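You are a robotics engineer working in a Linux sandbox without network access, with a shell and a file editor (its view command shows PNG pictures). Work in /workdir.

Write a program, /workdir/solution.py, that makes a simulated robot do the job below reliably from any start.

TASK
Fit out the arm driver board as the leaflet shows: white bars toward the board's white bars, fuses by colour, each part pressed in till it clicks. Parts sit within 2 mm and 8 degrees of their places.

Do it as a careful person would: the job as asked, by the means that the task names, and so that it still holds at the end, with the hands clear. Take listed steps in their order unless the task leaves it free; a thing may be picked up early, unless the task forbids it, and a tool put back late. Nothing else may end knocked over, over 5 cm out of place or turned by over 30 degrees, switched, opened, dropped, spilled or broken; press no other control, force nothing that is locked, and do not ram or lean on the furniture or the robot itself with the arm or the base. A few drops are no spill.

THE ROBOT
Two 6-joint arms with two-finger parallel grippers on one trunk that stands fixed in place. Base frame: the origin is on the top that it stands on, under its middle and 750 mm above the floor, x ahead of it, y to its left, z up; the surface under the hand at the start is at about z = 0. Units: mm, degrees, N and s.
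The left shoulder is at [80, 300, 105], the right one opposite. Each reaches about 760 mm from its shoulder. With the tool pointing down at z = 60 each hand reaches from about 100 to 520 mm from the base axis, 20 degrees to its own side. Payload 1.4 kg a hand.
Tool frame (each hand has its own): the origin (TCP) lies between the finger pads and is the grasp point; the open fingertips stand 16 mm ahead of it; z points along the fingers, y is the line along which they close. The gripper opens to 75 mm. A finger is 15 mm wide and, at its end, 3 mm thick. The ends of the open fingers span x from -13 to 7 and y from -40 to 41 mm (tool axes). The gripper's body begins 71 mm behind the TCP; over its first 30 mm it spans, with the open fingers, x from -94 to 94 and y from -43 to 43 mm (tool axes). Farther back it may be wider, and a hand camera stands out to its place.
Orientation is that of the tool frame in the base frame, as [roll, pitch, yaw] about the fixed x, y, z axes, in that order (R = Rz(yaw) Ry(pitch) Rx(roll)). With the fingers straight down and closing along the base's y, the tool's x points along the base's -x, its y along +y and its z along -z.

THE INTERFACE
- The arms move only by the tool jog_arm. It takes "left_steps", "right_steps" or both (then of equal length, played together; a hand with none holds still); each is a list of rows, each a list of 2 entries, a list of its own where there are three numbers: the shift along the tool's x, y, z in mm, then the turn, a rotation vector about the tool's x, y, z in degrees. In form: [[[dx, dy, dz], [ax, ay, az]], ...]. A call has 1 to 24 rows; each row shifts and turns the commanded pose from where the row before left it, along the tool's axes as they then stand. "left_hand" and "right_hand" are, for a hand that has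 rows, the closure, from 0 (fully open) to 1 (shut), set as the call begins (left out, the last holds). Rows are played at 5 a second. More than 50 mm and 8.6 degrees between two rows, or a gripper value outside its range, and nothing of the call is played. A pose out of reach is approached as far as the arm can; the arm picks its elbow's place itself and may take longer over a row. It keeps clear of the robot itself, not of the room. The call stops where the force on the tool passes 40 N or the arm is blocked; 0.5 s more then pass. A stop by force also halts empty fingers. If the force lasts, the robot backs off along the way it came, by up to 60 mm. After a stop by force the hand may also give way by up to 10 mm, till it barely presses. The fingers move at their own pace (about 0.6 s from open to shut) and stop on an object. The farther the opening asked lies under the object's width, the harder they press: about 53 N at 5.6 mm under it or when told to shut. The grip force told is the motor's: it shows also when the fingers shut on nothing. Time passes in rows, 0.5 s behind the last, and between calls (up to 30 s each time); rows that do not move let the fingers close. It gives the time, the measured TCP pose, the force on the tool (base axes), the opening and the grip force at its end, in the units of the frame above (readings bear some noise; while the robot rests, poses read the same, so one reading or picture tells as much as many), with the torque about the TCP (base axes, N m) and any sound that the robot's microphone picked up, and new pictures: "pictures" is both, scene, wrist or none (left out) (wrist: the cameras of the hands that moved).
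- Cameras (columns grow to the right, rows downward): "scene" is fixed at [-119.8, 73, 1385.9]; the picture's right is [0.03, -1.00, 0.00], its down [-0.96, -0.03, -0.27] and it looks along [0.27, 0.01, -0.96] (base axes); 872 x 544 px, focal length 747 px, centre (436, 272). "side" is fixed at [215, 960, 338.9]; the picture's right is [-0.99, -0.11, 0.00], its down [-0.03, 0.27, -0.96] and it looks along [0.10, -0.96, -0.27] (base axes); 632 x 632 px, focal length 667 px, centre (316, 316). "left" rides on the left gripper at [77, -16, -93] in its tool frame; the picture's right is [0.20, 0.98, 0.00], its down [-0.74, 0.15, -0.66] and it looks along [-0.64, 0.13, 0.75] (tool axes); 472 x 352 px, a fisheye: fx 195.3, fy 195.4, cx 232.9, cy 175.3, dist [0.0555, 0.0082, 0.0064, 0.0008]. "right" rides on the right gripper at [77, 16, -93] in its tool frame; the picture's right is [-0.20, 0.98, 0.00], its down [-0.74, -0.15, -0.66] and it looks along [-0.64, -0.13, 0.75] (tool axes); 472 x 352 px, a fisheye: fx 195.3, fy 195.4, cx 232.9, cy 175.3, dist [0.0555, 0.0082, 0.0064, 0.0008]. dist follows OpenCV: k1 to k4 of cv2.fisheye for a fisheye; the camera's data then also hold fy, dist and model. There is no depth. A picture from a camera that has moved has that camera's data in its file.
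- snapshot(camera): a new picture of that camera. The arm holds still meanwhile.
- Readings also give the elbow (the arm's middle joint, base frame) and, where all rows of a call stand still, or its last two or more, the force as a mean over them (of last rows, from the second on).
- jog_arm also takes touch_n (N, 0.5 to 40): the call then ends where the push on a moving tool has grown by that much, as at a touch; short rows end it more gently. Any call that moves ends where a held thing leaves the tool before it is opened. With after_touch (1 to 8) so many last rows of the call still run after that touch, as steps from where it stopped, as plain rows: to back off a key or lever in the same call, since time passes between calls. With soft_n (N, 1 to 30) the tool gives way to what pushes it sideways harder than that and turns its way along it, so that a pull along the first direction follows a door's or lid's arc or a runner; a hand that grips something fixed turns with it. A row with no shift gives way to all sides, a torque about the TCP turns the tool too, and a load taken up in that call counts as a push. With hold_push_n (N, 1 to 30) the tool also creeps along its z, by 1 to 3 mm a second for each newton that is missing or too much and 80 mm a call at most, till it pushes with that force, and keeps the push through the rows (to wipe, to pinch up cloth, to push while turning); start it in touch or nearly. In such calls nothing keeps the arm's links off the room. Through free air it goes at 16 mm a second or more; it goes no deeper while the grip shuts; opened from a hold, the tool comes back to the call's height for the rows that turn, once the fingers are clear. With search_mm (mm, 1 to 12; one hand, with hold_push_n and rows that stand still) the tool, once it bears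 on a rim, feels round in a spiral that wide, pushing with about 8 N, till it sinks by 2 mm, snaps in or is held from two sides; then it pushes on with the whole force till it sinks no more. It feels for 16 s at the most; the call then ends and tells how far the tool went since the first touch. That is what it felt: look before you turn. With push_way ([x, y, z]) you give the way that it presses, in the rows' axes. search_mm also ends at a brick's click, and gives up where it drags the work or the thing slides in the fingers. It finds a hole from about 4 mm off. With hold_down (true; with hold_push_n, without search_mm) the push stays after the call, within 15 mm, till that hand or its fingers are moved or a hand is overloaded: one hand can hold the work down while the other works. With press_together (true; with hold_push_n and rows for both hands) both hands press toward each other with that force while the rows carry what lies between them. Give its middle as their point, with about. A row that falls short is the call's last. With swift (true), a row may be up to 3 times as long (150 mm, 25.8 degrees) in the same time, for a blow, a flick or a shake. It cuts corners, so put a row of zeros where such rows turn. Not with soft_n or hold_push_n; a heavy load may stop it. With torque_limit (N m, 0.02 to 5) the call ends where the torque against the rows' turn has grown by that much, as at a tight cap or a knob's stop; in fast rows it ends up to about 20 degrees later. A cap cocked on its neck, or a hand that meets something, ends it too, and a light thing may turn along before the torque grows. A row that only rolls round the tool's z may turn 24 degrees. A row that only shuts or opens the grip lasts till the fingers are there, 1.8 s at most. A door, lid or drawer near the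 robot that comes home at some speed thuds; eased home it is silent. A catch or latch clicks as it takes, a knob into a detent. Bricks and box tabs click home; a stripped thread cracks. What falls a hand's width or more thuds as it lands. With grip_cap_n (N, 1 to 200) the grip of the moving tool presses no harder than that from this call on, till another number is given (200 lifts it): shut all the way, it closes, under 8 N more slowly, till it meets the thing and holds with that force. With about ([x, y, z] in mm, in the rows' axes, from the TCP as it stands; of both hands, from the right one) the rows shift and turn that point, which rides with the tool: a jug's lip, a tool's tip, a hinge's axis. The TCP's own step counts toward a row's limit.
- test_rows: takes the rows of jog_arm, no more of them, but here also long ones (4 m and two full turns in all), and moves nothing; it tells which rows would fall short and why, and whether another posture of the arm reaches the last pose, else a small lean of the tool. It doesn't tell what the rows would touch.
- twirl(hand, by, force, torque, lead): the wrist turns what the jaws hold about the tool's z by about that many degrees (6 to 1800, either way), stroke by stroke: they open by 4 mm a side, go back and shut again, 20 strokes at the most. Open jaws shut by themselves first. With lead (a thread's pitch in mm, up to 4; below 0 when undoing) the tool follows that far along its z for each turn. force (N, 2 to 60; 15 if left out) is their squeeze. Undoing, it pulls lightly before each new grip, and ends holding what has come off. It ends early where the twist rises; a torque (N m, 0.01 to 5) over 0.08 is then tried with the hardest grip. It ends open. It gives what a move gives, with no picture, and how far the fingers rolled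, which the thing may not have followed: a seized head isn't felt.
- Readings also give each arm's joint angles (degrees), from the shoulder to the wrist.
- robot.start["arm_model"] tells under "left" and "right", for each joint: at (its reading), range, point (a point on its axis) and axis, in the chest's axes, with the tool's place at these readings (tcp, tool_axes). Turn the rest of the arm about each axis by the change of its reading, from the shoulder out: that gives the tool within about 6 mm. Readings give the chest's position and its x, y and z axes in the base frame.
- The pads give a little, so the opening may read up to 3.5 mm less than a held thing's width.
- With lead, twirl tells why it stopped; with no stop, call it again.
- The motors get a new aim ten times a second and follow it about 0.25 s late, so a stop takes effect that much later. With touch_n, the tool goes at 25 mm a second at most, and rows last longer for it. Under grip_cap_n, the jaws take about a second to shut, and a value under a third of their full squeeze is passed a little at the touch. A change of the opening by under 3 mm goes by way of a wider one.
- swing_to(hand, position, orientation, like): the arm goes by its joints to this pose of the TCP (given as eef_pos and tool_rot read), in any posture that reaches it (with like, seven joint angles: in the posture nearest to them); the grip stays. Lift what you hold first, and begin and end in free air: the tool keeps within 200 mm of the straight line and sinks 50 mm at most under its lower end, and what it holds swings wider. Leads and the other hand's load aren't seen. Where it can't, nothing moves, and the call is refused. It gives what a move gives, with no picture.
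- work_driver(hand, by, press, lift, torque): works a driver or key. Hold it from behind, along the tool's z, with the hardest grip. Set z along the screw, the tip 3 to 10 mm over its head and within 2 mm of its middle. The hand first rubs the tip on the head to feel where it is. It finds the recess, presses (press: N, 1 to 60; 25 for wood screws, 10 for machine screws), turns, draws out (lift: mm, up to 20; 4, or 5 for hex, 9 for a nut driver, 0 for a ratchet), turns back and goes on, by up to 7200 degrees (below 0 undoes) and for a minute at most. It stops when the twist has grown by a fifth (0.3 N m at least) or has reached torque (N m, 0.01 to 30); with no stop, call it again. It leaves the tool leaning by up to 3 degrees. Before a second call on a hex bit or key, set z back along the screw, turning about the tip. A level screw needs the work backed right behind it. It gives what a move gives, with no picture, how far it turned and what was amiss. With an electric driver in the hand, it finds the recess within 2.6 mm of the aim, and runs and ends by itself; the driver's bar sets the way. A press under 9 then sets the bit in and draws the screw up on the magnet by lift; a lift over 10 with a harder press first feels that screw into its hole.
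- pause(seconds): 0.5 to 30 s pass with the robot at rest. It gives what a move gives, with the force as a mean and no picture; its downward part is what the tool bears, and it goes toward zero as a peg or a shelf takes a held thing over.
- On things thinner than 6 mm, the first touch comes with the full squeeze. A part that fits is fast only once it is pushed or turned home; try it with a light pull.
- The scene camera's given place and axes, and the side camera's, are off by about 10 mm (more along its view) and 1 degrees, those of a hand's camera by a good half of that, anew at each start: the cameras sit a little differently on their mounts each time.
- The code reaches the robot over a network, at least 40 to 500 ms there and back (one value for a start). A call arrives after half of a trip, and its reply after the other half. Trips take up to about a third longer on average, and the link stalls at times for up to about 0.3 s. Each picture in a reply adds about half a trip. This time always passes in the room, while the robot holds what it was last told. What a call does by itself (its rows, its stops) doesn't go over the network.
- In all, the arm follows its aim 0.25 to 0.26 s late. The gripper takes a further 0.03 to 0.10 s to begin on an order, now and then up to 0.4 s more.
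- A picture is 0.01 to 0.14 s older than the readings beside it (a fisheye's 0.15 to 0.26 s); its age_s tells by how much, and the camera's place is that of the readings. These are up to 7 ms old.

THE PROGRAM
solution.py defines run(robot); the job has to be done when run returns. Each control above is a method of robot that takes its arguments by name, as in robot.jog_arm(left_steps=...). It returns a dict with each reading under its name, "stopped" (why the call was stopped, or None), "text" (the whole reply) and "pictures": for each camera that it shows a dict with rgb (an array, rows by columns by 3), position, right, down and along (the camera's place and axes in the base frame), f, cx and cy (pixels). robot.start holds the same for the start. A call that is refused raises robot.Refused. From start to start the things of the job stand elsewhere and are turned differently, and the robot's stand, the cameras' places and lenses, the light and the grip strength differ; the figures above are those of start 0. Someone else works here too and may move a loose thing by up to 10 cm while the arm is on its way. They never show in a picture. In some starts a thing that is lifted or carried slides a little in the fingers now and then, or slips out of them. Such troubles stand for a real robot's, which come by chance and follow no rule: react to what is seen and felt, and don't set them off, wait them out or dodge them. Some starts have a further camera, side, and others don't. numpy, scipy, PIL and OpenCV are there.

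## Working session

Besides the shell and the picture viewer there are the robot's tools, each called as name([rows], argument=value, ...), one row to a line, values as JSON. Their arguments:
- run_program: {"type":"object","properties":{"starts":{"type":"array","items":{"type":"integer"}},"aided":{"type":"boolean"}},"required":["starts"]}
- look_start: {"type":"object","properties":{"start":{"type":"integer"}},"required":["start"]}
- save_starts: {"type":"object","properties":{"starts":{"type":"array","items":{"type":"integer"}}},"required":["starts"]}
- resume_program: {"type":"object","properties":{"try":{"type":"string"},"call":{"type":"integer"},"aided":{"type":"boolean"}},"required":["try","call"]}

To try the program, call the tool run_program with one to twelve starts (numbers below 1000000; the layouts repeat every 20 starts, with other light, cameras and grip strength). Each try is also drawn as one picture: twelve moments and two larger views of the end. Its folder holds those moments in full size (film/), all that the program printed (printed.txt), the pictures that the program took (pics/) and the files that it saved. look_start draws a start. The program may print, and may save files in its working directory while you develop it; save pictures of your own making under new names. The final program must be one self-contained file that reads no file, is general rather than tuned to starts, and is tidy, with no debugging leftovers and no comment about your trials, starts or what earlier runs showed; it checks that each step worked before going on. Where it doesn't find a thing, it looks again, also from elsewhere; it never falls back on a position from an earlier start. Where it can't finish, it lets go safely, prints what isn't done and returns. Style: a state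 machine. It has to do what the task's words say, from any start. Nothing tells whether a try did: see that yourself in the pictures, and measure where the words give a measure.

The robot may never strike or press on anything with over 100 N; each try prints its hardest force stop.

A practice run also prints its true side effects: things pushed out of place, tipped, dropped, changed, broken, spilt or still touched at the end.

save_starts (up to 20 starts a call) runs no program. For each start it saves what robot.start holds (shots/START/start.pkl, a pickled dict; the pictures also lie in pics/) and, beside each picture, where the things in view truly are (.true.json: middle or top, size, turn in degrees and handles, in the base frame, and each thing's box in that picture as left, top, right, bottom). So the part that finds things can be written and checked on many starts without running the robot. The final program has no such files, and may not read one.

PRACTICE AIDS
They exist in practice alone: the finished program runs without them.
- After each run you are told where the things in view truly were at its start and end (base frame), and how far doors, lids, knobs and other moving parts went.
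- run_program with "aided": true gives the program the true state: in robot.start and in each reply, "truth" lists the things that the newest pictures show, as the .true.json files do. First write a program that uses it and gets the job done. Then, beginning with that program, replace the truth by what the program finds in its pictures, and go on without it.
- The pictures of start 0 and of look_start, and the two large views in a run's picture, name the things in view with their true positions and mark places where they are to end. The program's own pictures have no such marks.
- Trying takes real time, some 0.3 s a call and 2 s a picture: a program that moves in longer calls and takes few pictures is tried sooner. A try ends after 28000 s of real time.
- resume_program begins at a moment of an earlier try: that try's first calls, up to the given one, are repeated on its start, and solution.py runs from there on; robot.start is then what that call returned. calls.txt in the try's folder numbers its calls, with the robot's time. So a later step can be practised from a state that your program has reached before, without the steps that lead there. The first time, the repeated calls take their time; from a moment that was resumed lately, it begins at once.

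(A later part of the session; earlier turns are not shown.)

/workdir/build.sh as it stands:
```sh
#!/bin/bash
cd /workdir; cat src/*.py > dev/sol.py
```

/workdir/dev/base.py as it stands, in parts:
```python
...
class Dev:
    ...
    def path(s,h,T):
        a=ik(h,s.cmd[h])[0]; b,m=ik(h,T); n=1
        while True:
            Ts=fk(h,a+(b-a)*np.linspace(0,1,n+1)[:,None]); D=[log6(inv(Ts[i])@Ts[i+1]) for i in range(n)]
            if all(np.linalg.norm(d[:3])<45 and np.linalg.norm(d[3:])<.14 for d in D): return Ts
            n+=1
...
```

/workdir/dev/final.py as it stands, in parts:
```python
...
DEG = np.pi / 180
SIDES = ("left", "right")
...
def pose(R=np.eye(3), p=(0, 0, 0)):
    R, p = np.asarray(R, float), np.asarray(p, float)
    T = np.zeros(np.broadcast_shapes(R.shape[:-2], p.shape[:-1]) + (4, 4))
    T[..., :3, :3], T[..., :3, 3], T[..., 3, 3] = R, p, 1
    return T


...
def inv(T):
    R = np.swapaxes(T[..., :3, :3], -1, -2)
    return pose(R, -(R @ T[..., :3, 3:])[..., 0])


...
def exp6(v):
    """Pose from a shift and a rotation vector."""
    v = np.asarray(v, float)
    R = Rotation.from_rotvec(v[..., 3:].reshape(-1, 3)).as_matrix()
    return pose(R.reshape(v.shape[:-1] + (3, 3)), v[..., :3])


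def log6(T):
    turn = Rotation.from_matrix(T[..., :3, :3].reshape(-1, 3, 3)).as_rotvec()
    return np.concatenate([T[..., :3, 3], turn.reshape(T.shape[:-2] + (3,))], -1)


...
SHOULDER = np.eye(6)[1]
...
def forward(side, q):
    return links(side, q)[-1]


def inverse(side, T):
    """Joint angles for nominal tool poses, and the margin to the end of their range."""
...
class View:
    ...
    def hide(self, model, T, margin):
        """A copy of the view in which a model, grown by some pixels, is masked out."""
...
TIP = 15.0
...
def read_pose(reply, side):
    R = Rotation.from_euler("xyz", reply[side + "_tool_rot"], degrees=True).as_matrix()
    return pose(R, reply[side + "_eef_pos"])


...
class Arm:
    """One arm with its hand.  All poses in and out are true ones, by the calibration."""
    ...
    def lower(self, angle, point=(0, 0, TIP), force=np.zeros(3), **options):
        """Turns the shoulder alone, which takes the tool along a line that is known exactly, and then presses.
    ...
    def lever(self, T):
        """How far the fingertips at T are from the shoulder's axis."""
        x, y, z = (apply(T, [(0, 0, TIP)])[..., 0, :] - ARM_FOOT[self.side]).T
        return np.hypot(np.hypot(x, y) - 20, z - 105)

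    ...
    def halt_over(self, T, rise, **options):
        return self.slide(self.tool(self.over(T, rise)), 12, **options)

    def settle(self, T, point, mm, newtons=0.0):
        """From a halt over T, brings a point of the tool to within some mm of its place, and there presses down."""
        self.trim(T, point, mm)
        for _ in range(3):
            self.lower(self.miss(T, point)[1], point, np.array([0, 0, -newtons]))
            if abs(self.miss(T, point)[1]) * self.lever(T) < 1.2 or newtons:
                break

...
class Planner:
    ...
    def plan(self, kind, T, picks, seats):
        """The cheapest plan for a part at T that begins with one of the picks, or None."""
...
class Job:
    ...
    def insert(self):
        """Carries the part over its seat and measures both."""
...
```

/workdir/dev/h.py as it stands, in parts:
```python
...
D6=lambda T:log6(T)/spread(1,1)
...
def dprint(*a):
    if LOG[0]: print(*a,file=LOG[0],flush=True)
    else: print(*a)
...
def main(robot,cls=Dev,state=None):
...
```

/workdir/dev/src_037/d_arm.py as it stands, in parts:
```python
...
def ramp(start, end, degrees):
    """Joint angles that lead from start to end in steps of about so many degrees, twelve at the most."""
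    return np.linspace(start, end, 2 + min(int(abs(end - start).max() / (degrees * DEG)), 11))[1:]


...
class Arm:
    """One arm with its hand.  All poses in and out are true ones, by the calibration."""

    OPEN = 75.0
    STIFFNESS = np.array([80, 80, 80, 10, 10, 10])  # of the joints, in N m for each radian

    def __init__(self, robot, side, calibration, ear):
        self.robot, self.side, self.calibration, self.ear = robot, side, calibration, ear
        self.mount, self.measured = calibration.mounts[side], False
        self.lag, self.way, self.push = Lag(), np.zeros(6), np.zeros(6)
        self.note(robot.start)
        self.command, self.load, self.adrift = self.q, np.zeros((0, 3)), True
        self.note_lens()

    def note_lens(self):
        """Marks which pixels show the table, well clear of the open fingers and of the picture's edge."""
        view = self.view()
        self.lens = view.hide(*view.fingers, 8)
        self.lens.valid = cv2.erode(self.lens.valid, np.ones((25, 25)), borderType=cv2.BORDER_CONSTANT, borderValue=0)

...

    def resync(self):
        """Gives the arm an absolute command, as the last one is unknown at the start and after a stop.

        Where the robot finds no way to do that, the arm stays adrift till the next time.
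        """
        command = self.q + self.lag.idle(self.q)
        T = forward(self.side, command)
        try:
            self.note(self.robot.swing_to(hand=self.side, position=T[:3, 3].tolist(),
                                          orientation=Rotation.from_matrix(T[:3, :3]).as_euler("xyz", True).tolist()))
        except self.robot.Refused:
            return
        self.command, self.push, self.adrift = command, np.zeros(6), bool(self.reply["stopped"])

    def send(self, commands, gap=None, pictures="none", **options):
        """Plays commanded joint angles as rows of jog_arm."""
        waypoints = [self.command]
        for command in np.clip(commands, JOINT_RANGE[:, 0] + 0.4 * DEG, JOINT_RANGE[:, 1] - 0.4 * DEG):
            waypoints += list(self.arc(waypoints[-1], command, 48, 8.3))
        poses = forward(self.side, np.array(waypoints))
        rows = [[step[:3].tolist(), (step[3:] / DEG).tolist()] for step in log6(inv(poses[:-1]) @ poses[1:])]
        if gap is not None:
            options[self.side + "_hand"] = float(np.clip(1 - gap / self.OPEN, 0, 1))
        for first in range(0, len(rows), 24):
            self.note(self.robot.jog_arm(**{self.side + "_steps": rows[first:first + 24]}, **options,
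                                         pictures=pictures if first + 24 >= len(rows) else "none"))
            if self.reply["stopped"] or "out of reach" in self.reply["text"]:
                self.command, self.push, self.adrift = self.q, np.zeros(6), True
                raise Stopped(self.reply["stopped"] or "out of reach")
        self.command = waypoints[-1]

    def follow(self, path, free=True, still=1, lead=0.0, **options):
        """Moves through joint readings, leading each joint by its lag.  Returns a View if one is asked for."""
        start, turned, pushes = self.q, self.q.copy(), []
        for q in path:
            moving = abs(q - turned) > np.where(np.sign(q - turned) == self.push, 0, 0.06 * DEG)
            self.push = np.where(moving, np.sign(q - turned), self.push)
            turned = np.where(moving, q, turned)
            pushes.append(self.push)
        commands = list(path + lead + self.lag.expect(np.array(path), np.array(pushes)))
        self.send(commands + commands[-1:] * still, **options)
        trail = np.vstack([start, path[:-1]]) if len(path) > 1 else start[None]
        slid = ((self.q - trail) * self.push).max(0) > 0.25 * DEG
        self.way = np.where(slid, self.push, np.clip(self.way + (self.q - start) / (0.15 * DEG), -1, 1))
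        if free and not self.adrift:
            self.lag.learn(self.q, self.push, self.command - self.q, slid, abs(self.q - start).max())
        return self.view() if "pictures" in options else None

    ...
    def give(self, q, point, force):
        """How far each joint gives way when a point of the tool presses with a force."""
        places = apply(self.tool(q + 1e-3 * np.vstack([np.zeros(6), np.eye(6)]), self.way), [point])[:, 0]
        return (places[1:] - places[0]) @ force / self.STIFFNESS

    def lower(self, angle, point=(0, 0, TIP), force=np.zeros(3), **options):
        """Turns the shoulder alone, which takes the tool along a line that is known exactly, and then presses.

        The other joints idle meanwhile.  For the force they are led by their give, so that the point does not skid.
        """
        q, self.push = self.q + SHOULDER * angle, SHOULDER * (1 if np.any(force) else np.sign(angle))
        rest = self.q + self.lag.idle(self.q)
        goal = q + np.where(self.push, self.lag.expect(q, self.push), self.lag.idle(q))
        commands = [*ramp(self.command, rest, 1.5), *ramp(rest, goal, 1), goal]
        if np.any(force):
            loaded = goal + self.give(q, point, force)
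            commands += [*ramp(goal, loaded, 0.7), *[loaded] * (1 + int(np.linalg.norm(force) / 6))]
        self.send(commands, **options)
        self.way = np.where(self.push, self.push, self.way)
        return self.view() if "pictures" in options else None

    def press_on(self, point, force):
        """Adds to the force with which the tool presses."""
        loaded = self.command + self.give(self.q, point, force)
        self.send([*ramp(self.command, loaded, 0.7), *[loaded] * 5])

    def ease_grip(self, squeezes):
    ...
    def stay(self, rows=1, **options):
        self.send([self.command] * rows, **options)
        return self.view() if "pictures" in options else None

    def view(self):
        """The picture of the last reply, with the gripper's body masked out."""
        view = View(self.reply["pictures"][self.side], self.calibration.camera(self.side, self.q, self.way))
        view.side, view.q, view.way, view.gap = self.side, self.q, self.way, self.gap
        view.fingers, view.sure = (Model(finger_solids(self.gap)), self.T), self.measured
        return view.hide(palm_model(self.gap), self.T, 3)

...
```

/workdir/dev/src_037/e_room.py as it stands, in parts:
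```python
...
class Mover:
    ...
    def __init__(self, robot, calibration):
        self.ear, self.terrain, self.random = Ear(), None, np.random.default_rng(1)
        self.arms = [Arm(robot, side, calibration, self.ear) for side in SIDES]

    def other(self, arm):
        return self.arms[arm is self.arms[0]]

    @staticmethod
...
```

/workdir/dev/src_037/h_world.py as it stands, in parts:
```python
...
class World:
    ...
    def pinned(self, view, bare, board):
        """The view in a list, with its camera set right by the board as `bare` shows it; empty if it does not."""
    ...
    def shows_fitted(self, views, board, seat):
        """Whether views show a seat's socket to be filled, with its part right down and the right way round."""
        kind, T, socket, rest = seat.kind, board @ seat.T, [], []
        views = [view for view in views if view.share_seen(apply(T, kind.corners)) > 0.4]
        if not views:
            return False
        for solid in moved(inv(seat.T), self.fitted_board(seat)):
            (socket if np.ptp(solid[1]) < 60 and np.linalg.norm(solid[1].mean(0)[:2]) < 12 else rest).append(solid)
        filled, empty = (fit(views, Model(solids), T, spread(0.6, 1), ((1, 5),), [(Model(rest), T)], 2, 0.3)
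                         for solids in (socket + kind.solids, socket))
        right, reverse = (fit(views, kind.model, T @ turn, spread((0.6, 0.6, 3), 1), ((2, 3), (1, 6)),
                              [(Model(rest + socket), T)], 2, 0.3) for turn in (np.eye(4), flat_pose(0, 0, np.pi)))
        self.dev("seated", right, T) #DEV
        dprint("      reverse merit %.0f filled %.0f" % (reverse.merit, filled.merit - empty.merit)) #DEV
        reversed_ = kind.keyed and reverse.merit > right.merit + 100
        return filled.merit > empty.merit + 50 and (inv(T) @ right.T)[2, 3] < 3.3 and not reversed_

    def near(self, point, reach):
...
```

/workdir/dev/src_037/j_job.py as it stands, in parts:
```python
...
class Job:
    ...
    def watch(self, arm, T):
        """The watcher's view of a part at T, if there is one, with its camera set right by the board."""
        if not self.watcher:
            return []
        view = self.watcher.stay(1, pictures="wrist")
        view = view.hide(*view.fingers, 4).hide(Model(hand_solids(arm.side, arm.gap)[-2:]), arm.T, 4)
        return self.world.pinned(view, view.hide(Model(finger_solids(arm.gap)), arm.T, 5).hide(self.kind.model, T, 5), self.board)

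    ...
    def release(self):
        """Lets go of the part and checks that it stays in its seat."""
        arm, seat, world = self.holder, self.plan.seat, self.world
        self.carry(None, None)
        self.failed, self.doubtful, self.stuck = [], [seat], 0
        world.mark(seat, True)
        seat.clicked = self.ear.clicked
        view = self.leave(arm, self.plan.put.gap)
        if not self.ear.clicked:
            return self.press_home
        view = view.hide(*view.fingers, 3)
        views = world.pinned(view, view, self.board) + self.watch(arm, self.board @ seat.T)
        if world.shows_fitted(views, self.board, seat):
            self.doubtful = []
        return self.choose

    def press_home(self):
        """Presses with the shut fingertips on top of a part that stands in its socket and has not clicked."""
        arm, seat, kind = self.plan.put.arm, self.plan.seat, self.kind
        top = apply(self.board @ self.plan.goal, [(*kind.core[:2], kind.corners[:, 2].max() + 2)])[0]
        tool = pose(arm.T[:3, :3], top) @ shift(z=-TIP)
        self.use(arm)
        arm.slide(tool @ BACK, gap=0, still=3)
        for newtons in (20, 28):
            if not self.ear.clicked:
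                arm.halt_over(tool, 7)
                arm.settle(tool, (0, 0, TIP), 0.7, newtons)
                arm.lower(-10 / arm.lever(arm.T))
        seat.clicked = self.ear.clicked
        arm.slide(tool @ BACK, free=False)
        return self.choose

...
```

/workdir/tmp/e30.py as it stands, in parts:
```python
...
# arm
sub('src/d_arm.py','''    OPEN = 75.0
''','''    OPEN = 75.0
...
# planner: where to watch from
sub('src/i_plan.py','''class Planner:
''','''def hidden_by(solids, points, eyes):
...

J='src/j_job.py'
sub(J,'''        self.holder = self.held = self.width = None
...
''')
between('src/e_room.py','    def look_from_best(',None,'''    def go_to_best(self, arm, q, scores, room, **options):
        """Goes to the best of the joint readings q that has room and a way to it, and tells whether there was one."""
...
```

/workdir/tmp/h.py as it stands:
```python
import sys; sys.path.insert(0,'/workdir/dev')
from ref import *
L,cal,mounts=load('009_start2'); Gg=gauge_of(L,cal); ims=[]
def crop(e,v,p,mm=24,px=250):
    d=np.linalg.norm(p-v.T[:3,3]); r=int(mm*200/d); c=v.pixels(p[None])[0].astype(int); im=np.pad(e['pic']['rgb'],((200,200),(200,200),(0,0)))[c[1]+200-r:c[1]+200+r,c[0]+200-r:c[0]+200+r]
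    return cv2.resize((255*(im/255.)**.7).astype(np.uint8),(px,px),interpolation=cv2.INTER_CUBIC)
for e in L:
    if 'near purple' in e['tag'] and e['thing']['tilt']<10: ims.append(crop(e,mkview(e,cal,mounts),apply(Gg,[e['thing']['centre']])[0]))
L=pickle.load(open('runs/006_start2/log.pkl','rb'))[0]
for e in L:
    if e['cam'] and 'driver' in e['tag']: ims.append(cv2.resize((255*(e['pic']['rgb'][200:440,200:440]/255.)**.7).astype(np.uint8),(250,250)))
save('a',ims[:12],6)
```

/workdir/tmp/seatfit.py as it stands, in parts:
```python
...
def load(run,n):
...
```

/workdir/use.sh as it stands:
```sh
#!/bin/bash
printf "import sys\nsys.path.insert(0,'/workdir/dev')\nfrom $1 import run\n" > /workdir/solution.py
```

```bash
cd /workdir; cat dev/h.py | head -120; cat fin.py
```

```text
"""dev harness: logging, state pickles, resume"""
from sol import *
import sol,pickle,time,glob,io,os,traceback,sys
np.set_printoptions(precision=2,suppress=True,linewidth=170)
D6=lambda T:log6(T)/spread(1,1)
LOG=[None]
def dprint(*a):
    if LOG[0]: print(*a,file=LOG[0],flush=True)
    else: print(*a)
sol.dprint=dprint
KNOWN=('stopped','text','time_s','eef_pos','tool_rot','force','torque','gap','angles','elbow','position','axes','pictures','truth','taken','arm_model','so far')
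class Rob:
    def __init__(s,robot,n=0): s.robot=robot; s.start=robot.start; s.Refused=robot.Refused; s.n=n; s.truth=robot.start.get('truth') or []; s.last=robot.start; s.trace=[]
    def __getattr__(s,name):
        def call(**k):
            try: r=getattr(s.robot,name)(**k)
            except s.Refused as e: dprint('   ! refused',name,e); raise
            s.n+=1; s.last=r; s.truth=r.get('truth') or s.truth
            s.trace.append((s.n,name,k,{a:b for a,b in r.items() if a not in('pictures','truth')}))
            for key in r:
                if not key.endswith(KNOWN) and 'allow' not in key: dprint('   !',s.n,key,':',str(r[key])[:200])
            if r.get('stopped'): dprint('   !',s.n,'stopped',r['stopped'])
            return r
        return call
class P(pickle.Pickler):
    def persistent_id(s,o):
        if isinstance(o,Rob): return ('robot',)
        if isinstance(o,tuple) and len(o)==5 and o[0] is Stopped: return ('troubles',)
        if isinstance(o,Kind): return ('kind',o.name)
        if isinstance(o,Terrain): return ('none',)
        if isinstance(o,np.ndarray) and o.ndim==3 and o.shape[2]==3 and o.shape[0]>300: return ('none',)
class U(pickle.Unpickler):
    def persistent_load(s,p): return s.rob if p[0]=='robot' else (Stopped,Blocked,getattr(s.rob,'Refused',Blocked),ValueError,cv2.error) if p[0]=='troubles' else None if p[0]=='none' else KINDS[p[1]]
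KL=leaflet_order(); KINDS={k.name:k for k in KL}; sol.leaflet_order=lambda:KL
def load_state(f,rob=None):
    u=U(open(f,'rb')); u.rob=rob; return u.load()
VIEWS=[]
_view=Arm.view
def view(s):
    v=_view(s); r=s.robot
    if isinstance(r,Rob): VIEWS.append(dict(n=r.n,side=s.side,q=s.q,way=s.way,gap=s.gap,T=v.T,tool=v.fingers[1],truth=r.truth,pic={k:x for k,x in s.reply['pictures'][s.side].items() if k!='rgb'})); v.n=r.n
    return v
Arm.view=view
def desc(p):
    if not p: return 'NONE'
    h=lambda x:'%s w%.0f g%.0f c%.1f p%s z%s'%(x.arm.side[0],x.grasp.width,x.gap-x.grasp.width,x.cost,x.grasp.T[:3,3].round(),x.grasp.T[:3,2].round(1))
    return '%.1f %s | %s | %s'%(p.cost,'hand%s'%p.station[:3,3].round() if p.station is not None else 'seat%s'%p.goal[:2,3].round() if p.seat else 'down%s'%p.goal[:2,3].round(),h(p.pick),h(p.put))
FITS=[]
class Dev(Job):
    def dev(s,tag,a,b=None,c=None):
        n=s.rob.n
        if tag=='plan': dprint('   plan',desc(a))
        elif isinstance(a,Fit):
            m=a.matches[0]; dprint('   %d %s d%s ag %.2f ex %.0f sup %.2f merit %.0f'%(n,tag,D6(inv(b)@a.T),a.agreement,a.explained,a.support,a.merit)+(' | slid d%s ex %.0f'%(D6(inv(a.T)@c.T),c.explained) if c and c.explained>1.04*a.explained else ''))
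            I=m.patch.image; im=np.hstack([np.clip(I,0,1)**.8,np.clip(I-m.rest,0,1)**.8])*255; cv2.imwrite('m/%03d_%s.png'%(n,tag),im[...,::-1].astype(np.uint8))
            FITS.append((n,tag,s.kind and s.kind.name,a.T,b))
        elif a is None: dprint('   %d %s NONE'%(n,tag))
        elif b is not None: dprint('   %d %s d%s'%(n,tag,D6(inv(b)@a)))
        else: dprint('   %d %s'%(n,tag),a)
    def setback(s,reason,weight=1):
        if sys.exc_info()[0] and issubclass(sys.exc_info()[0],(ValueError,cv2.error)): traceback.print_exc(file=LOG[0])
        dprint('   ** %d %s'%(s.rob.n,reason)); s.setbacks[s.kind]+=weight; s.stuck+=weight; s.notes=getattr(s,'notes',[])+['%d %s %s'%(s.rob.n,s.kind and s.kind.name[:4],reason[:28])]
    SAVE=('choose','decide','route','align','review')
    LIMIT=900; T0=time.time(); MINUTES=85; NOTES=32
    def step(s,state):
        name=state.__name__
        dprint('[%d %.0fs cpu %.0f real %.0f,%dM] %s %s'%(s.rob.n,s.rob.last['time_s'],time.process_time(),time.time()-s.T0,rss(),name,s.kind.name if s.kind else ''))
        if name in s.SAVE:
            s.state=name; P(open('st/%03d_%s_%.1f.pkl'%(s.rob.n,name,s.rob.last['time_s']),'wb')).dump((s.rob.n,s.rob.last['time_s'],s.__dict__))
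        if s.rob.n>s.LIMIT or time.time()-s.T0>60*s.MINUTES or len(getattr(s,'notes',[]))>s.NOTES or os.path.exists('/workdir/STOP') or os.path.exists('STOP'): return None
        nxt=super().step(state)
        if name in('survey','search'):
            for p in s.world.parts: dprint('    ',p.kind.name,p.middle,'%.0f'%p.score)
        return nxt
JOB=[None]
World.dev=lambda s,*a:JOB[0] and JOB[0].dev(*a)
def main(robot,cls=Dev,state=None):
    rob=Rob(robot); LOG[0]=open('dev.txt','w'); os.makedirs('m',exist_ok=True); os.makedirs('st',exist_ok=True); job=None
    try:
        if robot.start['time_s']>0:
            f=sorted([x for x in glob.glob('/workdir/runs/*_start%s/st/*.pkl'%os.getcwd().split('start')[-1]) if abs(float(x.split('_')[-1][:-4])-robot.start['time_s'])<0.7],key=os.path.getmtime); dprint(robot.start['time_s'])
            run0=f[0].split('/')[3]; f=[x for x in f if x.split('/')[3]==run0][0]
            JOB[0]=job=cls.__new__(cls); n,t,d=load_state(f,rob); job.__dict__=d; rob.n=n; job.notes=[]; dprint('resumed',f); job.survey_terrain()
            if hasattr(job,'resumed'): job.resumed()
            st=getattr(job,state or job.state)
            while st: st=job.step(st)
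        else: JOB[0]=job=cls(rob); job.rob=rob; job.run()
    except Exception: traceback.print_exc(file=sys.stdout)
    finally:
        pickle.dump((VIEWS,rob.trace,FITS),open('log.pkl','wb')); N=getattr(job,'notes',[])
        import resource; print(rob.n,'calls, cpu %.0f rss %.0f seats %d;'%(time.process_time(),resource.getrusage(0).ru_maxrss/1e3,sum(x.taken for x in job.world.seats)),len(N),'setbacks:','; '.join(N[:14]))
def run(robot): main(robot)
class Run:
    """a logged run"""
    def __init__(s,name):
        s.dir=min(glob.glob('/workdir/runs/%s*'%name),key=len); s.V,s.trace,s.F=pickle.load(open(s.dir+'/log.pkl','rb')); s.VN={v['n']:v for v in s.V}
        fs=sorted(glob.glob(s.dir+'/pics/*.png'),key=lambda f:int(f.split('/')[-1].split('_')[0])); shot=[t[0] for t in s.trace if t[2].get('pictures','none')!='none']; s.files=dict(zip(shot[::-1],fs[::-1])); s.extra=len(fs)-len(shot)
    def view(s,n):
        v=s.VN[n]; rgb=cv2.imread(s.files[n])[...,::-1]; w=View(dict(v['pic'],rgb=rgb),v['T'])
        w.side,w.q,w.way,w.gap,w.sure,w.n=v['side'],v['q'],v['way'],v['gap'],True,n; w.fingers=(Model(finger_solids(v['gap'])),v['tool'])
        return w.hide(palm_model(v['gap']),v['tool'],3)
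    def state(s,n,name=''):
        fs=[f for f in glob.glob(s.dir+'/st/*%s*.pkl'%name) if int(f.split('/')[-1].split('_')[0])<=n]
        f=max(fs,key=lambda f:int(f.split('/')[-1].split('_')[0])); job=Dev.__new__(Dev); job.__dict__=load_state(f,type('R',(),dict(n=n))())[2]; return job
"""makes the self-contained solution from src/"""
import glob,re,ast,builtins,sys
text=''.join(open(f).read().rstrip('\n')+'\n' for f in sorted(glob.glob('/workdir/src/*.py')))
text=''.join(l for l in text.splitlines(True) if not l.rstrip().endswith('#DEV'))
text=re.sub(r'\n+(# -{10,} [^\n]*\n)\n*',r'\n\n\n\1\n',text)
assert 'dprint' not in text and '.dev(' not in text
tree=ast.parse(text)
bound=set(dir(builtins))
for n in ast.walk(tree):
    if isinstance(n,(ast.FunctionDef,ast.ClassDef)): bound.add(n.name)
    elif isinstance(n,ast.Name) and not isinstance(n.ctx,ast.Load): bound.add(n.id)
    elif isinstance(n,ast.arg): bound.add(n.arg)
    elif isinstance(n,ast.alias): bound.add((n.asname or n.name).split('.')[0])
    elif isinstance(n,ast.ExceptHandler) and n.name: bound.add(n.name)
loads={n.id for n in ast.walk(tree) if isinstance(n,ast.Name) and isinstance(n.ctx,ast.Load)}
attrs={n.attr for n in ast.walk(tree) if isinstance(n,ast.Attribute) and isinstance(n.ctx,ast.Load)}
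print('undefined',loads-bound)
defs={n.name for n in ast.walk(tree) if isinstance(n,(ast.FunctionDef,ast.ClassDef))}
stores={n.id for n in ast.walk(tree) if isinstance(n,ast.Name) and isinstance(n.ctx,ast.Store)}|{n.attr for n in ast.walk(tree) if isinstance(n,ast.Attribute) and isinstance(n.ctx,ast.Store)}
print('unused',(defs|stores)-loads-attrs)
selfs={n.attr for n in ast.walk(tree) if isinstance(n,ast.Attribute) and isinstance(n.ctx,ast.Load) and isinstance(n.value,ast.Name) and n.value.id=='self'}
print('no such attribute',selfs-defs-stores)
print(len(text.splitlines()),'lines; long',[i+1 for i,l in enumerate(text.splitlines()) if len(l)>130])
open('/workdir/dev/final.py','w').write(text)
if sys.argv[1:]: open('/workdir/solution.py','w').write(text)
```

```bash
cd /workdir; export OMP_NUM_THREADS=1 OPENBLAS_NUM_THREADS=1; ./build.sh; ls -d runs/0[12]*/log.pkl runs/03*/log.pkl | cut -d/ -f2 | cut -c1-3 | uniq -c | tr '\n' ' '; cat > tmp/sync.py <<'E'
import sys,glob,pickle
sys.path.insert(0,'/workdir/dev')
from h import *
rows=[]
for f in sorted(glob.glob('/workdir/runs/02[0-9]*/log.pkl')+glob.glob('/workdir/runs/03*/log.pkl')):
    V,trace,F=pickle.load(open(f,'rb')); C={}; name=f.split('/')[3]
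    for n,call,k,r in trace:
        if call=='swing_to':
            side=k['hand']; C[side]=pose(Rotation.from_euler('xyz',k['orientation'],degrees=True).as_matrix(),k['position']); nrows=0
        elif call=='jog_arm':
            side='left' if 'left_steps' in k else 'right'
            if side not in C: continue
            for a,b in k[side+'_steps']: C[side]=C[side]@exp6(np.r_[a,np.array(b)*DEG])
        else: continue
        if r['stopped'] or 'out of reach' in r['text']:
            if 'out of reach' in r['text']: print(name,n,[l for l in r['text'].splitlines() if 'reach' in l][0][:200])
            C.pop(side,None); continue
        q=inverse(side,read_pose(r,side))[0]; c=inverse(side,C[side])[0]
        J=log6(forward(side,q+1e-4*np.eye(6))@inv(forward(side,q)))*1e4
        P=(forward(side,q+1e-4*np.eye(6))[:,:3,3]-forward(side,q)[:3,3])*10
        J=np.c_[P,J[:,3:]]
        w=np.r_[r[side+'_force'],r[side+'_wrist_torque']]
        tau=J@w
        rows.append((name,n,side,(c-q)/DEG,-tau/Arm.STIFFNESS/DEG,w,'snap' in str(r.get('heard','')),call))
pickle.dump(rows,open('/workdir/tmp/sync.pkl','wb'))
A=np.array([r[3] for r in rows]); B=np.array([r[4] for r in rows]); print(len(rows))
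for j in range(6):
    p=np.polyfit(B[:,j],A[:,j],1); e=A[:,j]-B[:,j]; print(j,p,'err pct',np.percentile(e,[0,0.1,1,50,99,99.9,100]))
E
timeout 200 python3 tmp/sync.py | tail -30
```

```text
      6 010       1 011       1 012       1 013       1 014       1 015       1 016       1 017       1 018       1 019       1 020       5 021       8 022      10 023      10 024       1 029       1 030       1 032       1 033       1 034       1 035       1 036 021_start1 95 left hand out of reach, approached as far as the arm can: row 4 (row 4: the arm would meet the other arm; short by 3.0 mm and 0.0 degrees)
021_start1 101 left hand out of reach, approached as far as the arm can: row 2 (row 2: the arm would meet the other arm; short by 12.0 mm and 1.0 degrees)
021_start12 388 right hand out of reach, approached as far as the arm can: row 4 (row 4: the arm would meet the robot's body; short by 5.0 mm and 1.0 degrees)
021_start12 504 right hand out of reach, approached as far as the arm can: row 21 (row 21: the arm would meet the other arm; short by 5.0 mm and 1.0 degrees)
021_start4 78 left hand out of reach, approached as far as the arm can: row 5 (row 5: the arm would meet the other arm; short by 27.0 mm and 4.0 degrees)
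021_start4 147 right hand out of reach, approached as far as the arm can: row 1 (row 1: the arm would meet the other arm; short by 4.0 mm and 1.0 degrees)
021_start4 156 right hand out of reach, approached as far as the arm can: row 1 (row 1: the arm would meet the other arm; short by 7.0 mm and 1.0 degrees)
021_start4 161 left hand out of reach, approached as far as the arm can: row 17 (row 17: the arm would meet the other arm; short by 20.0 mm and 3.0 degrees)
021_start6 85 right hand out of reach, approached as far as the arm can: row 5 (row 5: the arm would meet the other arm; short by 17.0 mm and 4.0 degrees)
021_start6 89 right hand out of reach, approached as far as the arm can: row 8 (row 8: the arm would meet the other arm; short by 16.0 mm and 7.0 degrees)
021_start6 99 left hand out of reach, approached as far as the arm can: row 2 (row 2: the arm would meet the other arm; short by 9.0 mm and 1.0 degrees)
021_start6 104 right hand out of reach, approached as far as the arm can: row 24 (row 24: the arm would meet the other arm; short by 22.0 mm and 2.0 degrees)
021_start8 103 left hand out of reach, approached as far as the arm can: row 2 (row 2: the arm would meet the other arm; short by 5.0 mm and 1.0 degrees)
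021_start8 545 right hand out of reach, approached as far as the arm can: row 7 (row 7: the arm would meet the other arm; short by 3.0 mm and 0.0 degrees)
021_start8 550 left hand out of reach, approached as far as the arm can: row 18 (row 18: the arm would meet the other arm; short by 16.0 mm and 3.0 degrees)
022_start15 555 left hand out of reach, approached as far as the arm can: row 4 (row 4: the arm would meet the other arm; short by 6.0 mm and 1.0 degrees)
022_start7 128 right hand out of reach, approached as far as the arm can: row 16 (row 16: the arm would meet the robot's body; short by 7.0 mm and 2.0 degrees)
023_start24 373 right hand out of reach, approached as far as the arm can: row 7 (row 7: the arm would meet the robot's body; short by 5.0 mm and 2.0 degrees)
023_start26 49 left hand out of reach, approached as far as the arm can: row 2 (row 2: the arm would meet the robot's body; short by 4.0 mm and 1.0 degrees)
023_start27 50 right hand out of reach, approached as far as the arm can: row 4 (row 4: the arm would meet the robot's body; short by 6.0 mm and 1.0 degrees)
023_start27 67 right hand out of reach, approached as far as the arm can: row 16 (row 16: the arm would meet the robot's body; short by 7.0 mm and 2.0 degrees)
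023_start32 222 right hand out of reach, approached as far as the arm can: row 2 (row 2: the arm would meet the robot's body; short by 8.0 mm and 1.0 degrees)
17907
0 [ 0.39 -0.01] err pct [-4.29 -1.99 -1.03 -0.01  1.02  1.59  4.13]
1 [0.88 0.06] err pct [-3.73 -2.81 -2.25  0.15  2.34  3.25 25.51]
2 [0.87 0.02] err pct [-23.96  -2.52  -1.55   0.     1.66   3.1    6.18]
3 [-0.01 -0.15] err pct [-15.41 -13.32 -10.49   0.23  12.11  15.9   31.31]
4 [ 0.44 -0.  ] err pct [-5.65 -3.29 -2.48 -0.03  2.57  3.77  6.13]
5 [0.27 0.01] err pct [-4.3  -3.41 -2.19  0.02  2.32  3.52  5.1 ]
```

```bash
cd /workdir; export OMP_NUM_THREADS=1 OPENBLAS_NUM_THREADS=1; cat > tmp/sync2.py <<'E'
import pickle,numpy as np
np.set_printoptions(precision=1,suppress=True,linewidth=170)
R=pickle.load(open('/workdir/tmp/sync.pkl','rb'))
A=np.array([r[3] for r in R]); W=np.array([r[5] for r in R])
loaded=A[:,1]>2.5
print('loaded',loaded.sum(),'Fz',np.percentile(W[loaded,2],[0,1,5,25,50,75,95,100]))
print('shoulder offset hist',np.histogram(A[:,1],[-30,-3,-2,-1,0,1,1.5,2,2.5,3,3.5,4,5,6,8,10,14,40])[0])
un=A[:,1]<1.6
for j in range(6): print(j,np.percentile(A[un,j],[0,0.1,1,50,99,99.9,100]))
print('unloaded Fz',np.percentile(W[un,2],[0,0.1,1,5,50,95,99,99.9,100]))
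for i in np.flatnonzero((A[:,1]>3.2)&(W[:,2]<15))[:25]: print(R[i][:3],A[i],W[i,:3],R[i][6], 'prev',A[i-1,1].round(1),W[i-1,2])
print()
for i in np.flatnonzero(un&(abs(A).max(1)>3.5))[:20]: print(R[i][:3],A[i],W[i,:3],R[i][6], 'prev',A[i-1,1].round(1),W[i-1,2])
d=[(W[i,2]-W[i-1,2]) for i in range(1,len(R)) if loaded[i] and loaded[i-1] and R[i][2]==R[i-1][2] and R[i][0]==R[i-1][0]]
print(len(d),np.percentile(d,[0,1,5,50,95,100]))
sw=np.array([r[7]=='swing_to' for r in R]); print('after swing Fz',np.percentile(W[sw,2],[0,5,50,95,100]))
E
python3 tmp/sync2.py; grep -n "free=\|\.follow(\|\.slide(\|halt_over(" src/*.py | wc -l
```

```text
loaded 670 Fz [-4.7 -3.  14.3 17.7 19.1 20.8 25.4 28. ]
shoulder offset hist [  65  184 3338 4016 6366 2575  561  132   46   61   69  156  168  149   12    1    8]
0 [-4.5 -1.8 -0.9 -0.   0.9  1.4  4. ]
1 [-3.7 -3.2 -2.2  0.2  1.5  1.6  1.6]
2 [-3.5 -2.7 -2.   0.2  1.7  2.7  5.2]
3 [-4.1 -3.5 -2.1 -0.2  1.6  2.5  4.9]
4 [-4.3 -2.1 -1.4 -0.   1.4  2.3  4.3]
5 [-3.9 -2.7 -1.9  0.   2.   2.9  3.8]
unloaded Fz [-14.2  -8.9  -4.5  -3.4   0.5   3.1   5.9  10.6  15.2]
('021_start12', 520, 'left') [ 0.1  3.7  2.5 -1.3 -2.1  0.3] [-0.6  0.9 14.5] True prev 1.1 3.0
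('021_start12', 580, 'right') [ 0.   3.8  1.8 -2.4 -2.3  0. ] [-0.3 -1.  14.5] True prev 0.9 1.9
('021_start4', 271, 'right') [ 0.   3.4  2.9  1.2 -4.1  0.1] [ 0.7 -0.6 14. ] True prev 1.4 2.9
('021_start4', 299, 'right') [ 0.2  3.5  2.5  0.6 -4.1  0. ] [ 1.  -0.7 14.6] True prev 1.5 3.8
('021_start4', 369, 'right') [ 0.   3.4  2.6  0.5 -4.1  0.3] [ 0.5 -0.1 14.4] True prev 1.1 2.3
('021_start4', 503, 'left') [-0.5 15.  -4.5 16.5  1.8 -1.1] [ 3.  -4.6  2.5] False prev 10.0 27.9
('021_start4', 504, 'left') [ -1.   20.5 -15.3  22.3   2.4  -2.2] [ 1.9 -5.   3.3] False prev 15.0 2.5
('021_start4', 505, 'left') [ -3.1  25.5 -23.9  27.    3.7  -3.7] [-0.6 -1.2  0.5] False prev 20.5 3.3
('021_start4', 507, 'left') [ -0.9  18.7 -10.8  20.5   3.   -1.3] [-2.4  4.4 -4.7] False prev 0.2 3.4
('021_start4', 508, 'left') [ -0.9  18.9 -10.3  20.1   2.7  -1.2] [-2.3  5.8 -4.2] False prev 18.7 -4.7
('021_start4', 509, 'left') [ -0.9  19.8 -11.1  19.9   2.5  -0.9] [-2.   7.1 -4.6] False prev 18.9 -4.2
('021_start4', 510, 'left') [ -1.   19.1 -10.7  20.1   2.7   0.4] [-2.   6.3 -4.6] False prev 19.8 -4.6
('021_start4', 511, 'left') [ -0.1  19.2 -10.8  20.4   2.1  -1.2] [-3.5  5.  -3.9] False prev 19.1 -4.6
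('021_start8', 220, 'right') [-0.2  3.6  2.  -6.2 -2.3  0.3] [-2.6 -0.4 14.7] False prev 1.3 2.8
('021_start8', 285, 'right') [-0.1  3.7  2.2 -5.8 -3.1  0.3] [-3.  -2.6 14.9] True prev 1.2 4.5
('021_start8', 634, 'right') [-0.3  3.5  2.8 -0.2  2.1  0.2] [-1.4  0.1 13.1] False prev 1.3 1.2
('021_start8', 635, 'right') [-0.3  3.5  2.7 -0.1  2.1  0.2] [-0.2 -0.1 13.1] False prev 3.5 13.1

('021_start4', 386, 'right') [ 0.2  0.8  1.5 -2.7 -3.5 -0.5] [ 2.3  2.1 12.4] False prev 0.8 12.0
('021_start4', 387, 'right') [ 0.2  0.8  1.5 -2.8 -3.6 -0.5] [-0.8  2.7 12. ] False prev 0.8 12.4
('021_start8', 406, 'right') [-1.4  1.   0.2  1.4  2.1  3.5] [ 1.  -0.1  1.4] False prev 0.4 -2.1
('022_start13', 214, 'left') [-0.1  0.3  1.9 -3.4 -2.1  3.8] [-0.6  0.7  1.2] False prev -1.4 -3.2
('022_start13', 481, 'left') [ 0.3 -1.4  4.1 -1.7 -0.6  0.5] [-7.1  3.9 -2.7] False prev 0.4 0.3
('022_start13', 483, 'left') [ 0.3 -1.5  4.3 -1.9 -0.7  0.4] [-8.   3.8 -3.4] False prev -1.9 1.2
('022_start13', 492, 'left') [ 0.2 -1.7  5.1 -2.3 -0.5  0.4] [-5.7  2.8 -1.6] False prev -1.5 -0.2
('022_start13', 499, 'left') [ 0.2 -1.9  5.2 -2.3 -0.5  0.3] [-4.2  1.7 -1.1] False prev -1.7 0.4
('022_start14', 250, 'right') [0.2 1.5 2.8 4.9 1.2 0.2] [ 0.7  2.5 12.2] True prev 0.2 1.1
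('022_start14', 284, 'left') [-0.1  0.4  1.7 -4.1 -1.1  3.8] [-1.9  0.   2.2] False prev 0.8 2.6
('022_start5', 412, 'right') [-0.1  0.5  1.6 -3.6  0.5  0.1] [ 1.4 -0.5  7.4] False prev 0.4 7.6
('022_start5', 413, 'right') [-0.2  0.5  1.6 -3.8  0.5  0.2] [-0.3  0.2  7.2] False prev 0.5 7.4
('022_start5', 414, 'right') [-0.2  0.5  1.6 -3.9  0.5  0.2] [ 0.5 -0.9  5.9] False prev 0.5 7.2
('022_start7', 532, 'right') [-0.3 -1.9 -3.5  2.7 -0.6  0.1] [ -1.6  -0.8 -14.2] False prev 1.3 -0.5
('023_start20', 172, 'right') [ 0.2  0.7  0.6 -1.8 -3.6 -0.2] [0.4 1.5 5.3] False prev 0.7 5.2
('023_start22', 296, 'left') [-3.8 -0.2  0.1  2.   3.   1.2] [ 0.  -1.1  2.6] False prev -0.4 2.5
('023_start24', 369, 'right') [-0.   0.8  0.9 -3.8 -0.3  0.1] [-1.6  0.4 10. ] False prev -1.4 1.1
('023_start24', 370, 'right') [-0.1  0.7  0.9 -3.8  0.3  0. ] [0.6 0.5 9.6] False prev 0.8 10.0
('023_start29', 316, 'right') [ 0.5  0.6 -0.5 -2.2  1.9 -3.9] [-5.  -2.7 -1.5] False prev -0.9 -2.7
('023_start32', 337, 'left') [-4.5 -0.  -0.6  0.8  3.8  2.8] [ 2.4  1.1 -2.9] False prev -0.6 -3.7
111 [-25.4  -5.7  -1.6   0.7   7.9   9.3]
after swing Fz [-3.3 -2.8 -2.   2.   5.5]
23
```

```bash
cd /workdir; export OMP_NUM_THREADS=1 OPENBLAS_NUM_THREADS=1; grep -h "seated d" runs/02[2-9]*/dev.txt runs/03*/dev.txt | sed 's/.*seated d\[//; s/\].*//' | python3 -c "
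import sys,numpy as np
A=np.array([[float(x) for x in l.split()] for l in sys.stdin]); print(len(A)); print(np.percentile(A[:,2],[1,10,50,80,90,95,98]).round(2))"
python3 - <<'E'
import re
def sub(f,a,b):
    t=open(f).read(); assert t.count(a)==1,(f,a,t.count(a)); open(f,'w').write(t.replace(a,b))
f='src/d_arm.py'
sub(f,'''    OPEN = 75.0
''','''    OPEN, ASTRAY = 75.0, 3 * DEG
''')
sub(f,'''        self.command, self.load, self.adrift = self.q, np.zeros((0, 3)), True
        self.note_lens()
''','''        self.command, self.load, self.adrift = self.q, np.zeros((0, 3)), True
        self.partner, self.pressing = None, 0.0
        self.note_lens()
''')
sub(f,'''    def resync(self):
''','''    def drift(self):
        """Notes that the robot has dropped its commands, and holds both arms where they are."""
        for arm in (self, self.partner):
            arm.command, arm.push, arm.pressing, arm.adrift = arm.q, np.zeros(6), 0.0, True

    def resync(self):
''')
sub(f,'''                self.command, self.push, self.adrift = self.q, np.zeros(6), True
''','''                self.drift()
''')
sub(f,'''        self.send(commands + commands[-1:] * still, **options)
''','''        self.send(commands + commands[-1:] * still, **options)
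        if free and abs(self.q - path[-1]).max() > self.ASTRAY:
            dprint("   ! astray", (self.q - path[-1]) / DEG) #DEV
            self.resync()
            self.send(commands[-1:] * (1 + still), **options)
''')
sub(f,'''        q, self.push = self.q + SHOULDER * angle, SHOULDER''','''        self.check_press()
        q, self.push = self.q + SHOULDER * angle, SHOULDER''')
sub(f,'''        self.way = np.where(self.push, self.push, self.way)
        return self.view() if "pictures" in options else None

    def press_on(self, point, force):
        """Adds to the force with which the tool presses."""
        loaded = self.command + self.give(self.q, point, force)
        self.send([*ramp(self.command, loaded, 0.7), *[loaded] * 5])
''','''        self.way, self.pressing = np.where(self.push, self.push, self.way), np.linalg.norm(force)
        return self.view() if "pictures" in options else None

    def check_press(self):
        """Makes sure that a hard press is still on: a jolt between two calls ends it, and no reply tells of that."""
        if self.pressing > 12:
            self.stay()
            dprint("      pressing", self.pressing, self.reply[self.side + "_force"]) #DEV
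            if self.reply[self.side + "_force"][2] < 0.45 * self.pressing:
                dprint("   ! press gone") #DEV
                self.drift()
                self.resync()

    def press_on(self, point, force):
        """Adds to the force with which the tool presses."""
        self.check_press()
        loaded = self.command + self.give(self.q, point, force)
        self.send([*ramp(self.command, loaded, 0.7), *[loaded] * 5])
        self.pressing += np.linalg.norm(force)
''')
f='src/e_room.py'
sub(f,'''        self.arms = [Arm(robot, side, calibration, self.ear) for side in SIDES]

    def other(self, arm):
        return self.arms[arm is self.arms[0]]
''','''        self.arms = left, right = [Arm(robot, side, calibration, self.ear) for side in SIDES]
        left.partner, right.partner = right, left
''')
for f in ('src/e_room.py','src/i_plan.py','src/j_job.py'):
    t=open(f).read()
    t=re.sub(r'(?:self\.mover|mover|self)\.other\(((?:self\.)?\w+)\)',r'\1.partner',t); open(f,'w').write(t)
E
grep -n "partner\|\.other(" src/*.py
```

```text
686
[-1.71 -0.66  0.4   1.25  1.81  2.17  2.9 ]
src/d_arm.py:212:        self.partner, self.pressing = None, 0.0
src/d_arm.py:238:        for arm in (self, self.partner):
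src/e_room.py:127:        left.partner, right.partner = right, left
src/e_room.py:137:        gap, other = arm.gap if gap is None else gap, arm.partner
src/i_plan.py:144:        watcher = holder.partner
src/j_job.py:64:        self.park(arm.partner)
src/j_job.py:527:        watcher, tool = self.holder.partner, self.over_seat(3)
```

```bash
cd /workdir; export OMP_NUM_THREADS=1 OPENBLAS_NUM_THREADS=1; python3 - <<'E'
def sub(f,a,b):
    t=open(f).read(); assert t.count(a)==1,(f,a,t.count(a)); open(f,'w').write(t.replace(a,b))
f='src/h_world.py'
sub(f,'''        """Whether views show a seat's socket to be filled, with its part right down and the right way round."""
        kind,''','''        return self.rise(views, board, seat) < 3.3

    def rise(self, views, board, seat):
        """How far views show a part to stand over its seat; infinite unless it is there and the right way round."""
        kind,''')
sub(f,'''        if not views:
            return False
        for solid''','''        if not views:
            return np.inf
        for solid''')
sub(f,'''        return filled.merit > empty.merit + 50 and (inv(T) @ right.T)[2, 3] < 3.3 and not reversed_
''','''        return (inv(T) @ right.T)[2, 3] if filled.merit > empty.merit + 50 and not reversed_ else np.inf
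''')
f='src/j_job.py'
sub(f,'''        if not self.ear.clicked:
            return self.press_home
        view = view.hide(*view.fingers, 3)
        views = world.pinned(view, view, self.board) + self.watch(arm, self.board @ seat.T)
        if world.shows_fitted(views, self.board, seat):
            self.doubtful = []
        return self.choose
''','''        if self.jams or not self.ear.clicked:
            return self.press_home
        view = view.hide(*view.fingers, 3)
        rise = world.rise(world.pinned(view, view, self.board) + self.watch(arm, self.board @ seat.T), self.board, seat)
        if rise < 2:
            self.doubtful = []
        return self.press_home if 2 <= rise < 6 else self.choose
''')
sub(f,'''on top of a part that stands in its socket and has not clicked."""''','''on top of a part that stands in its socket, but may not be right down."""''')
sub(f,'''            if not self.ear.clicked:
                arm.halt_over(tool, 7)
                arm.settle(tool, (0, 0, TIP), 0.7, newtons)
                arm.lower(-10 / arm.lever(arm.T))
''','''            arm.halt_over(tool, 7)
            arm.settle(tool, (0, 0, TIP), 0.7, newtons)
            arm.lower(-10 / arm.lever(arm.T))
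            if self.ear.clicked:
                break
''')
E
./build.sh; python3 fin.py; ls runs/03[2-6]*/st | head -0; for r in runs/03[2-6]*; do echo $r $(wc -l < $r/calls.txt) $(head -c 200 $r/printed.txt); done; grep -n "^\[.*\] \(align\|press\|release\)" runs/024_start5[0-9]/dev.txt runs/024_start4[0-9]/dev.txt | awk -F'[][ ]+' '{print $1,$2,$8,$9,$10}' | grep "align" | awk '{split($1,a,":"); if (c[a[1]]++<1) print}' | head -12; grep -n "^\[\|\*\*\|heard" runs/021_start4/dev.txt | awk -F'[][ ]+' '1' | grep -A6 -B6 "! 50[0-9]" | head -30
```

```text
undefined set()
unused {'_', '__init__'}
no such attribute set()
2888 lines; long []
runs/032_start32 280 280 calls, cpu 14 rss 173 seats 6; 0 setbacks:
runs/033_start32 280 280 calls, cpu 13 rss 172 seats 6; 0 setbacks:
runs/034_start32 408 Traceback (most recent call last): File "/workdir/dev/h.py", line 83, in main run0=f[0].split('/')[3]; f=[x for x in f if x.split('/')[3]==run0][0] ~^^^ IndexError: list index out of ra
runs/035_start32 490 490 calls, cpu 7 rss 184 seats 6; 1 setbacks: 453 blue it has slid in the fingers
runs/036_start32 519 519 calls, cpu 8 rss 183 seats 6; 4 setbacks: 430 blue the fingers did not get to t; 447 blue the fingers did not get to t; 482 blue the fingers stopped at 0.0 m; 495 blue the fingers did not get to t
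runs/024_start50/dev.txt:56: 56 align display 
runs/024_start51/dev.txt:56: 56 align display 
runs/024_start54/dev.txt:37: 42 align display 
runs/024_start56/dev.txt:38: 41 align display 
runs/024_start58/dev.txt:39: 41 align display 
runs/024_start59/dev.txt:37: 40 align display 
runs/024_start43/dev.txt:37: 43 align display 
runs/024_start45/dev.txt:54: 65 align display 
runs/024_start48/dev.txt:37: 41 align display 
```

```bash
cd /workdir; cat > dev/tsync.py <<'E'
from h import *
_check=Arm.check_press; ONCE=[1]
def check(s):
    if s.pressing>12 and ONCE[0]:
        ONCE[0]=0; s.pressing=100; T=s.T; _check(s); dprint('   after forced resync',D6(inv(T)@s.T),s.reply[s.side+'_force'],s.adrift)
    else: _check(s)
Arm.check_press=check
class T(Dev):
    SAVE=(); LIMIT=95
    def release(s):
        s.jams=1; return super().release()
    def press_home(s):
        r=super().press_home(); a=s.plan.put.arm
        if s.rob.n<75: a.command=a.command+DEG*np.array([0,7,0,9,0,0]); dprint('   corrupted')
        return r
def run(robot): main(robot,T)
E
./use.sh tsync
```

```text
(no output)
```

run_program(starts=[59], aided=true)

```text
start 59: the program ran to its end; ended at 387 s after 99 calls; force stops 0; side effects: hub cpu is still touched; picture: runs/040_start59/film.png
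truly, at the start (base frame, mm): arm driver board middle [295.0, -92.0, 13.0], turned -95.0 degrees; purple driver module middle [398.0, 113.0, 18.0], turned -174.0 degrees; purple driver module middle [471.0, 141.0, 18.0], turned 157.0 degrees; purple driver module middle [387.0, 201.0, 19.0], turned -45.0 degrees; purple driver module middle [473.0, -161.0, 14.0], turned -51.0 degrees; black processor module middle [155.0, 93.0, 8.0], turned 102.0 degrees; blue display module middle [309.0, 295.0, 12.0], turned -162.0 degrees; orange relay middle [242.0, -496.0, 21.0], turned -52.0 degrees; green terminal plug middle [416.0, -20.0, 12.0], turned 26.0 degrees; orange relay middle [332.0, -328.0, 21.0], turned 0.0 degrees; green terminal plug middle [437.0, -356.0, 16.0], turned 13.0 degrees; red fuse middle [173.0, -359.0, 2.0], turned 15.0 degrees; blue fuse middle [201.0, -421.0, 7.0], turned -104.0 degrees; yellow fuse middle [234.0, -308.0, 6.0], turned -76.0 degrees; fuses and relays tray middle [360.0, -375.0, 21.0], turned -90.0 degrees; modules tray middle [360.0, 175.0, 21.0], turned -90.0 degrees
truly, at the end (base frame, mm): arm driver board middle [295.0, -92.0, 13.0], turned -95.0 degrees; purple driver module middle [398.0, 113.0, 18.0], turned -174.0 degrees; purple driver module middle [471.0, 141.0, 18.0], turned 157.0 degrees; purple driver module middle [387.0, 201.0, 19.0], turned -45.0 degrees; purple driver module middle [473.0, -161.0, 14.0], turned -51.0 degrees; black processor module middle [295.0, -36.0, 33.0], turned -95.0 degrees; blue display module middle [289.0, -94.0, 25.0], turned -95.0 degrees; orange relay middle [242.0, -496.0, 21.0], turned -52.0 degrees; green terminal plug middle [416.0, -20.0, 12.0], turned 26.0 degrees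; orange relay middle [332.0, -328.0, 21.0], turned 0.0 degrees; green terminal plug middle [437.0, -356.0, 16.0], turned 13.0 degrees; red fuse middle [173.0, -359.0, 2.0], turned 15.0 degrees; blue fuse middle [201.0, -421.0, 7.0], turned -104.0 degrees; yellow fuse middle [234.0, -308.0, 6.0], turned -76.0 degrees; modules tray middle [360.0, 175.0, 21.0], turned -90.0 degrees; driver board leaflet middle [626.0, -87.0, 133.0], turned -90.0 degrees
Not fitted: processor, driver, driver, driver, driver, red fuse, blue fuse, yellow fuse, plug, plug, relay, relay
99 calls, cpu 109 rss 355 seats 1; 0 setbacks:
```

```bash
cd /workdir; python3 fin.py w; grep -n "^\[\|!\|\*\*\|pressing\|corrupt\|forced\|seated" runs/040_start59/dev.txt | cut -c1-150 | tail -62
```

```text
undefined set()
unused {'__init__', '_'}
no such attribute set()
2888 lines; long []
1:[0 0s cpu 2 real 0,115M] survey 
15:[26 121s cpu 73 real 172,301M] choose 
16:[26 121s cpu 73 real 172,301M] locate display
18:[28 159s cpu 75 real 201,279M] decide display
20:[28 159s cpu 79 real 205,279M] hover display
23:[29 168s cpu 80 real 211,280M] pick display
29:[34 178s cpu 80 real 221,280M] route display
31:[34 178s cpu 84 real 225,280M] set_down display
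34:[39 195s cpu 85 real 244,280M] locate display
36:[41 203s cpu 87 real 255,280M] decide display
38:[41 203s cpu 87 real 255,280M] hover display
41:[44 217s cpu 87 real 269,280M] pick display
47:[49 227s cpu 88 real 282,280M] route display
49:[49 227s cpu 88 real 282,280M] insert display
52:[50 232s cpu 90 real 291,280M] post_watcher display
54:[52 242s cpu 91 real 306,280M] approach display
55:[53 244s cpu 91 real 309,280M] align display
64:[56 253s cpu 94 real 322,280M] press display
66:   ! 57 heard : snap
68:      pressing 100 [0.3, 0.2, 20.2]
69:   ! press gone
70:   after forced resync [ 0.47 -0.36 -1.43  0.2  -0.   -0.  ] [-0.3, 0.1, 3.7] False
71:[60 262s cpu 94 real 332,280M] release display
72:[62 266s cpu 94 real 336,280M] press_home display
75:      pressing 20.0 [-2.9, -2.8, 20.8]
76:   corrupted
77:[72 291s cpu 94 real 359,280M] choose display
78:[72 291s cpu 94 real 359,280M] inspect display
79:   ! astray [ 0.18 -6.69  1.22 -9.88 -1.25 -0.4 ]
82:   76 seated d[-0.02  0.33 -0.99  1.29  0.    0.73] ag 0.75 ex 1425 sup 0.61 merit 2171
84:[76 303s cpu 98 real 376,292M] choose display
85:[76 303s cpu 98 real 376,292M] locate processor
87:[81 328s cpu 100 real 400,293M] decide processor
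89:[81 328s cpu 101 real 401,293M] hover processor
92:[84 344s cpu 102 real 412,293M] pick processor
98:[89 354s cpu 103 real 421,293M] route processor
100:[89 354s cpu 103 real 422,293M] insert processor
103:[91 365s cpu 105 real 434,293M] post_watcher processor
105:[92 370s cpu 105 real 440,293M] approach processor
106:[93 372s cpu 105 real 445,293M] align processor
118:[99 386s cpu 109 real 476,293M] press processor
```

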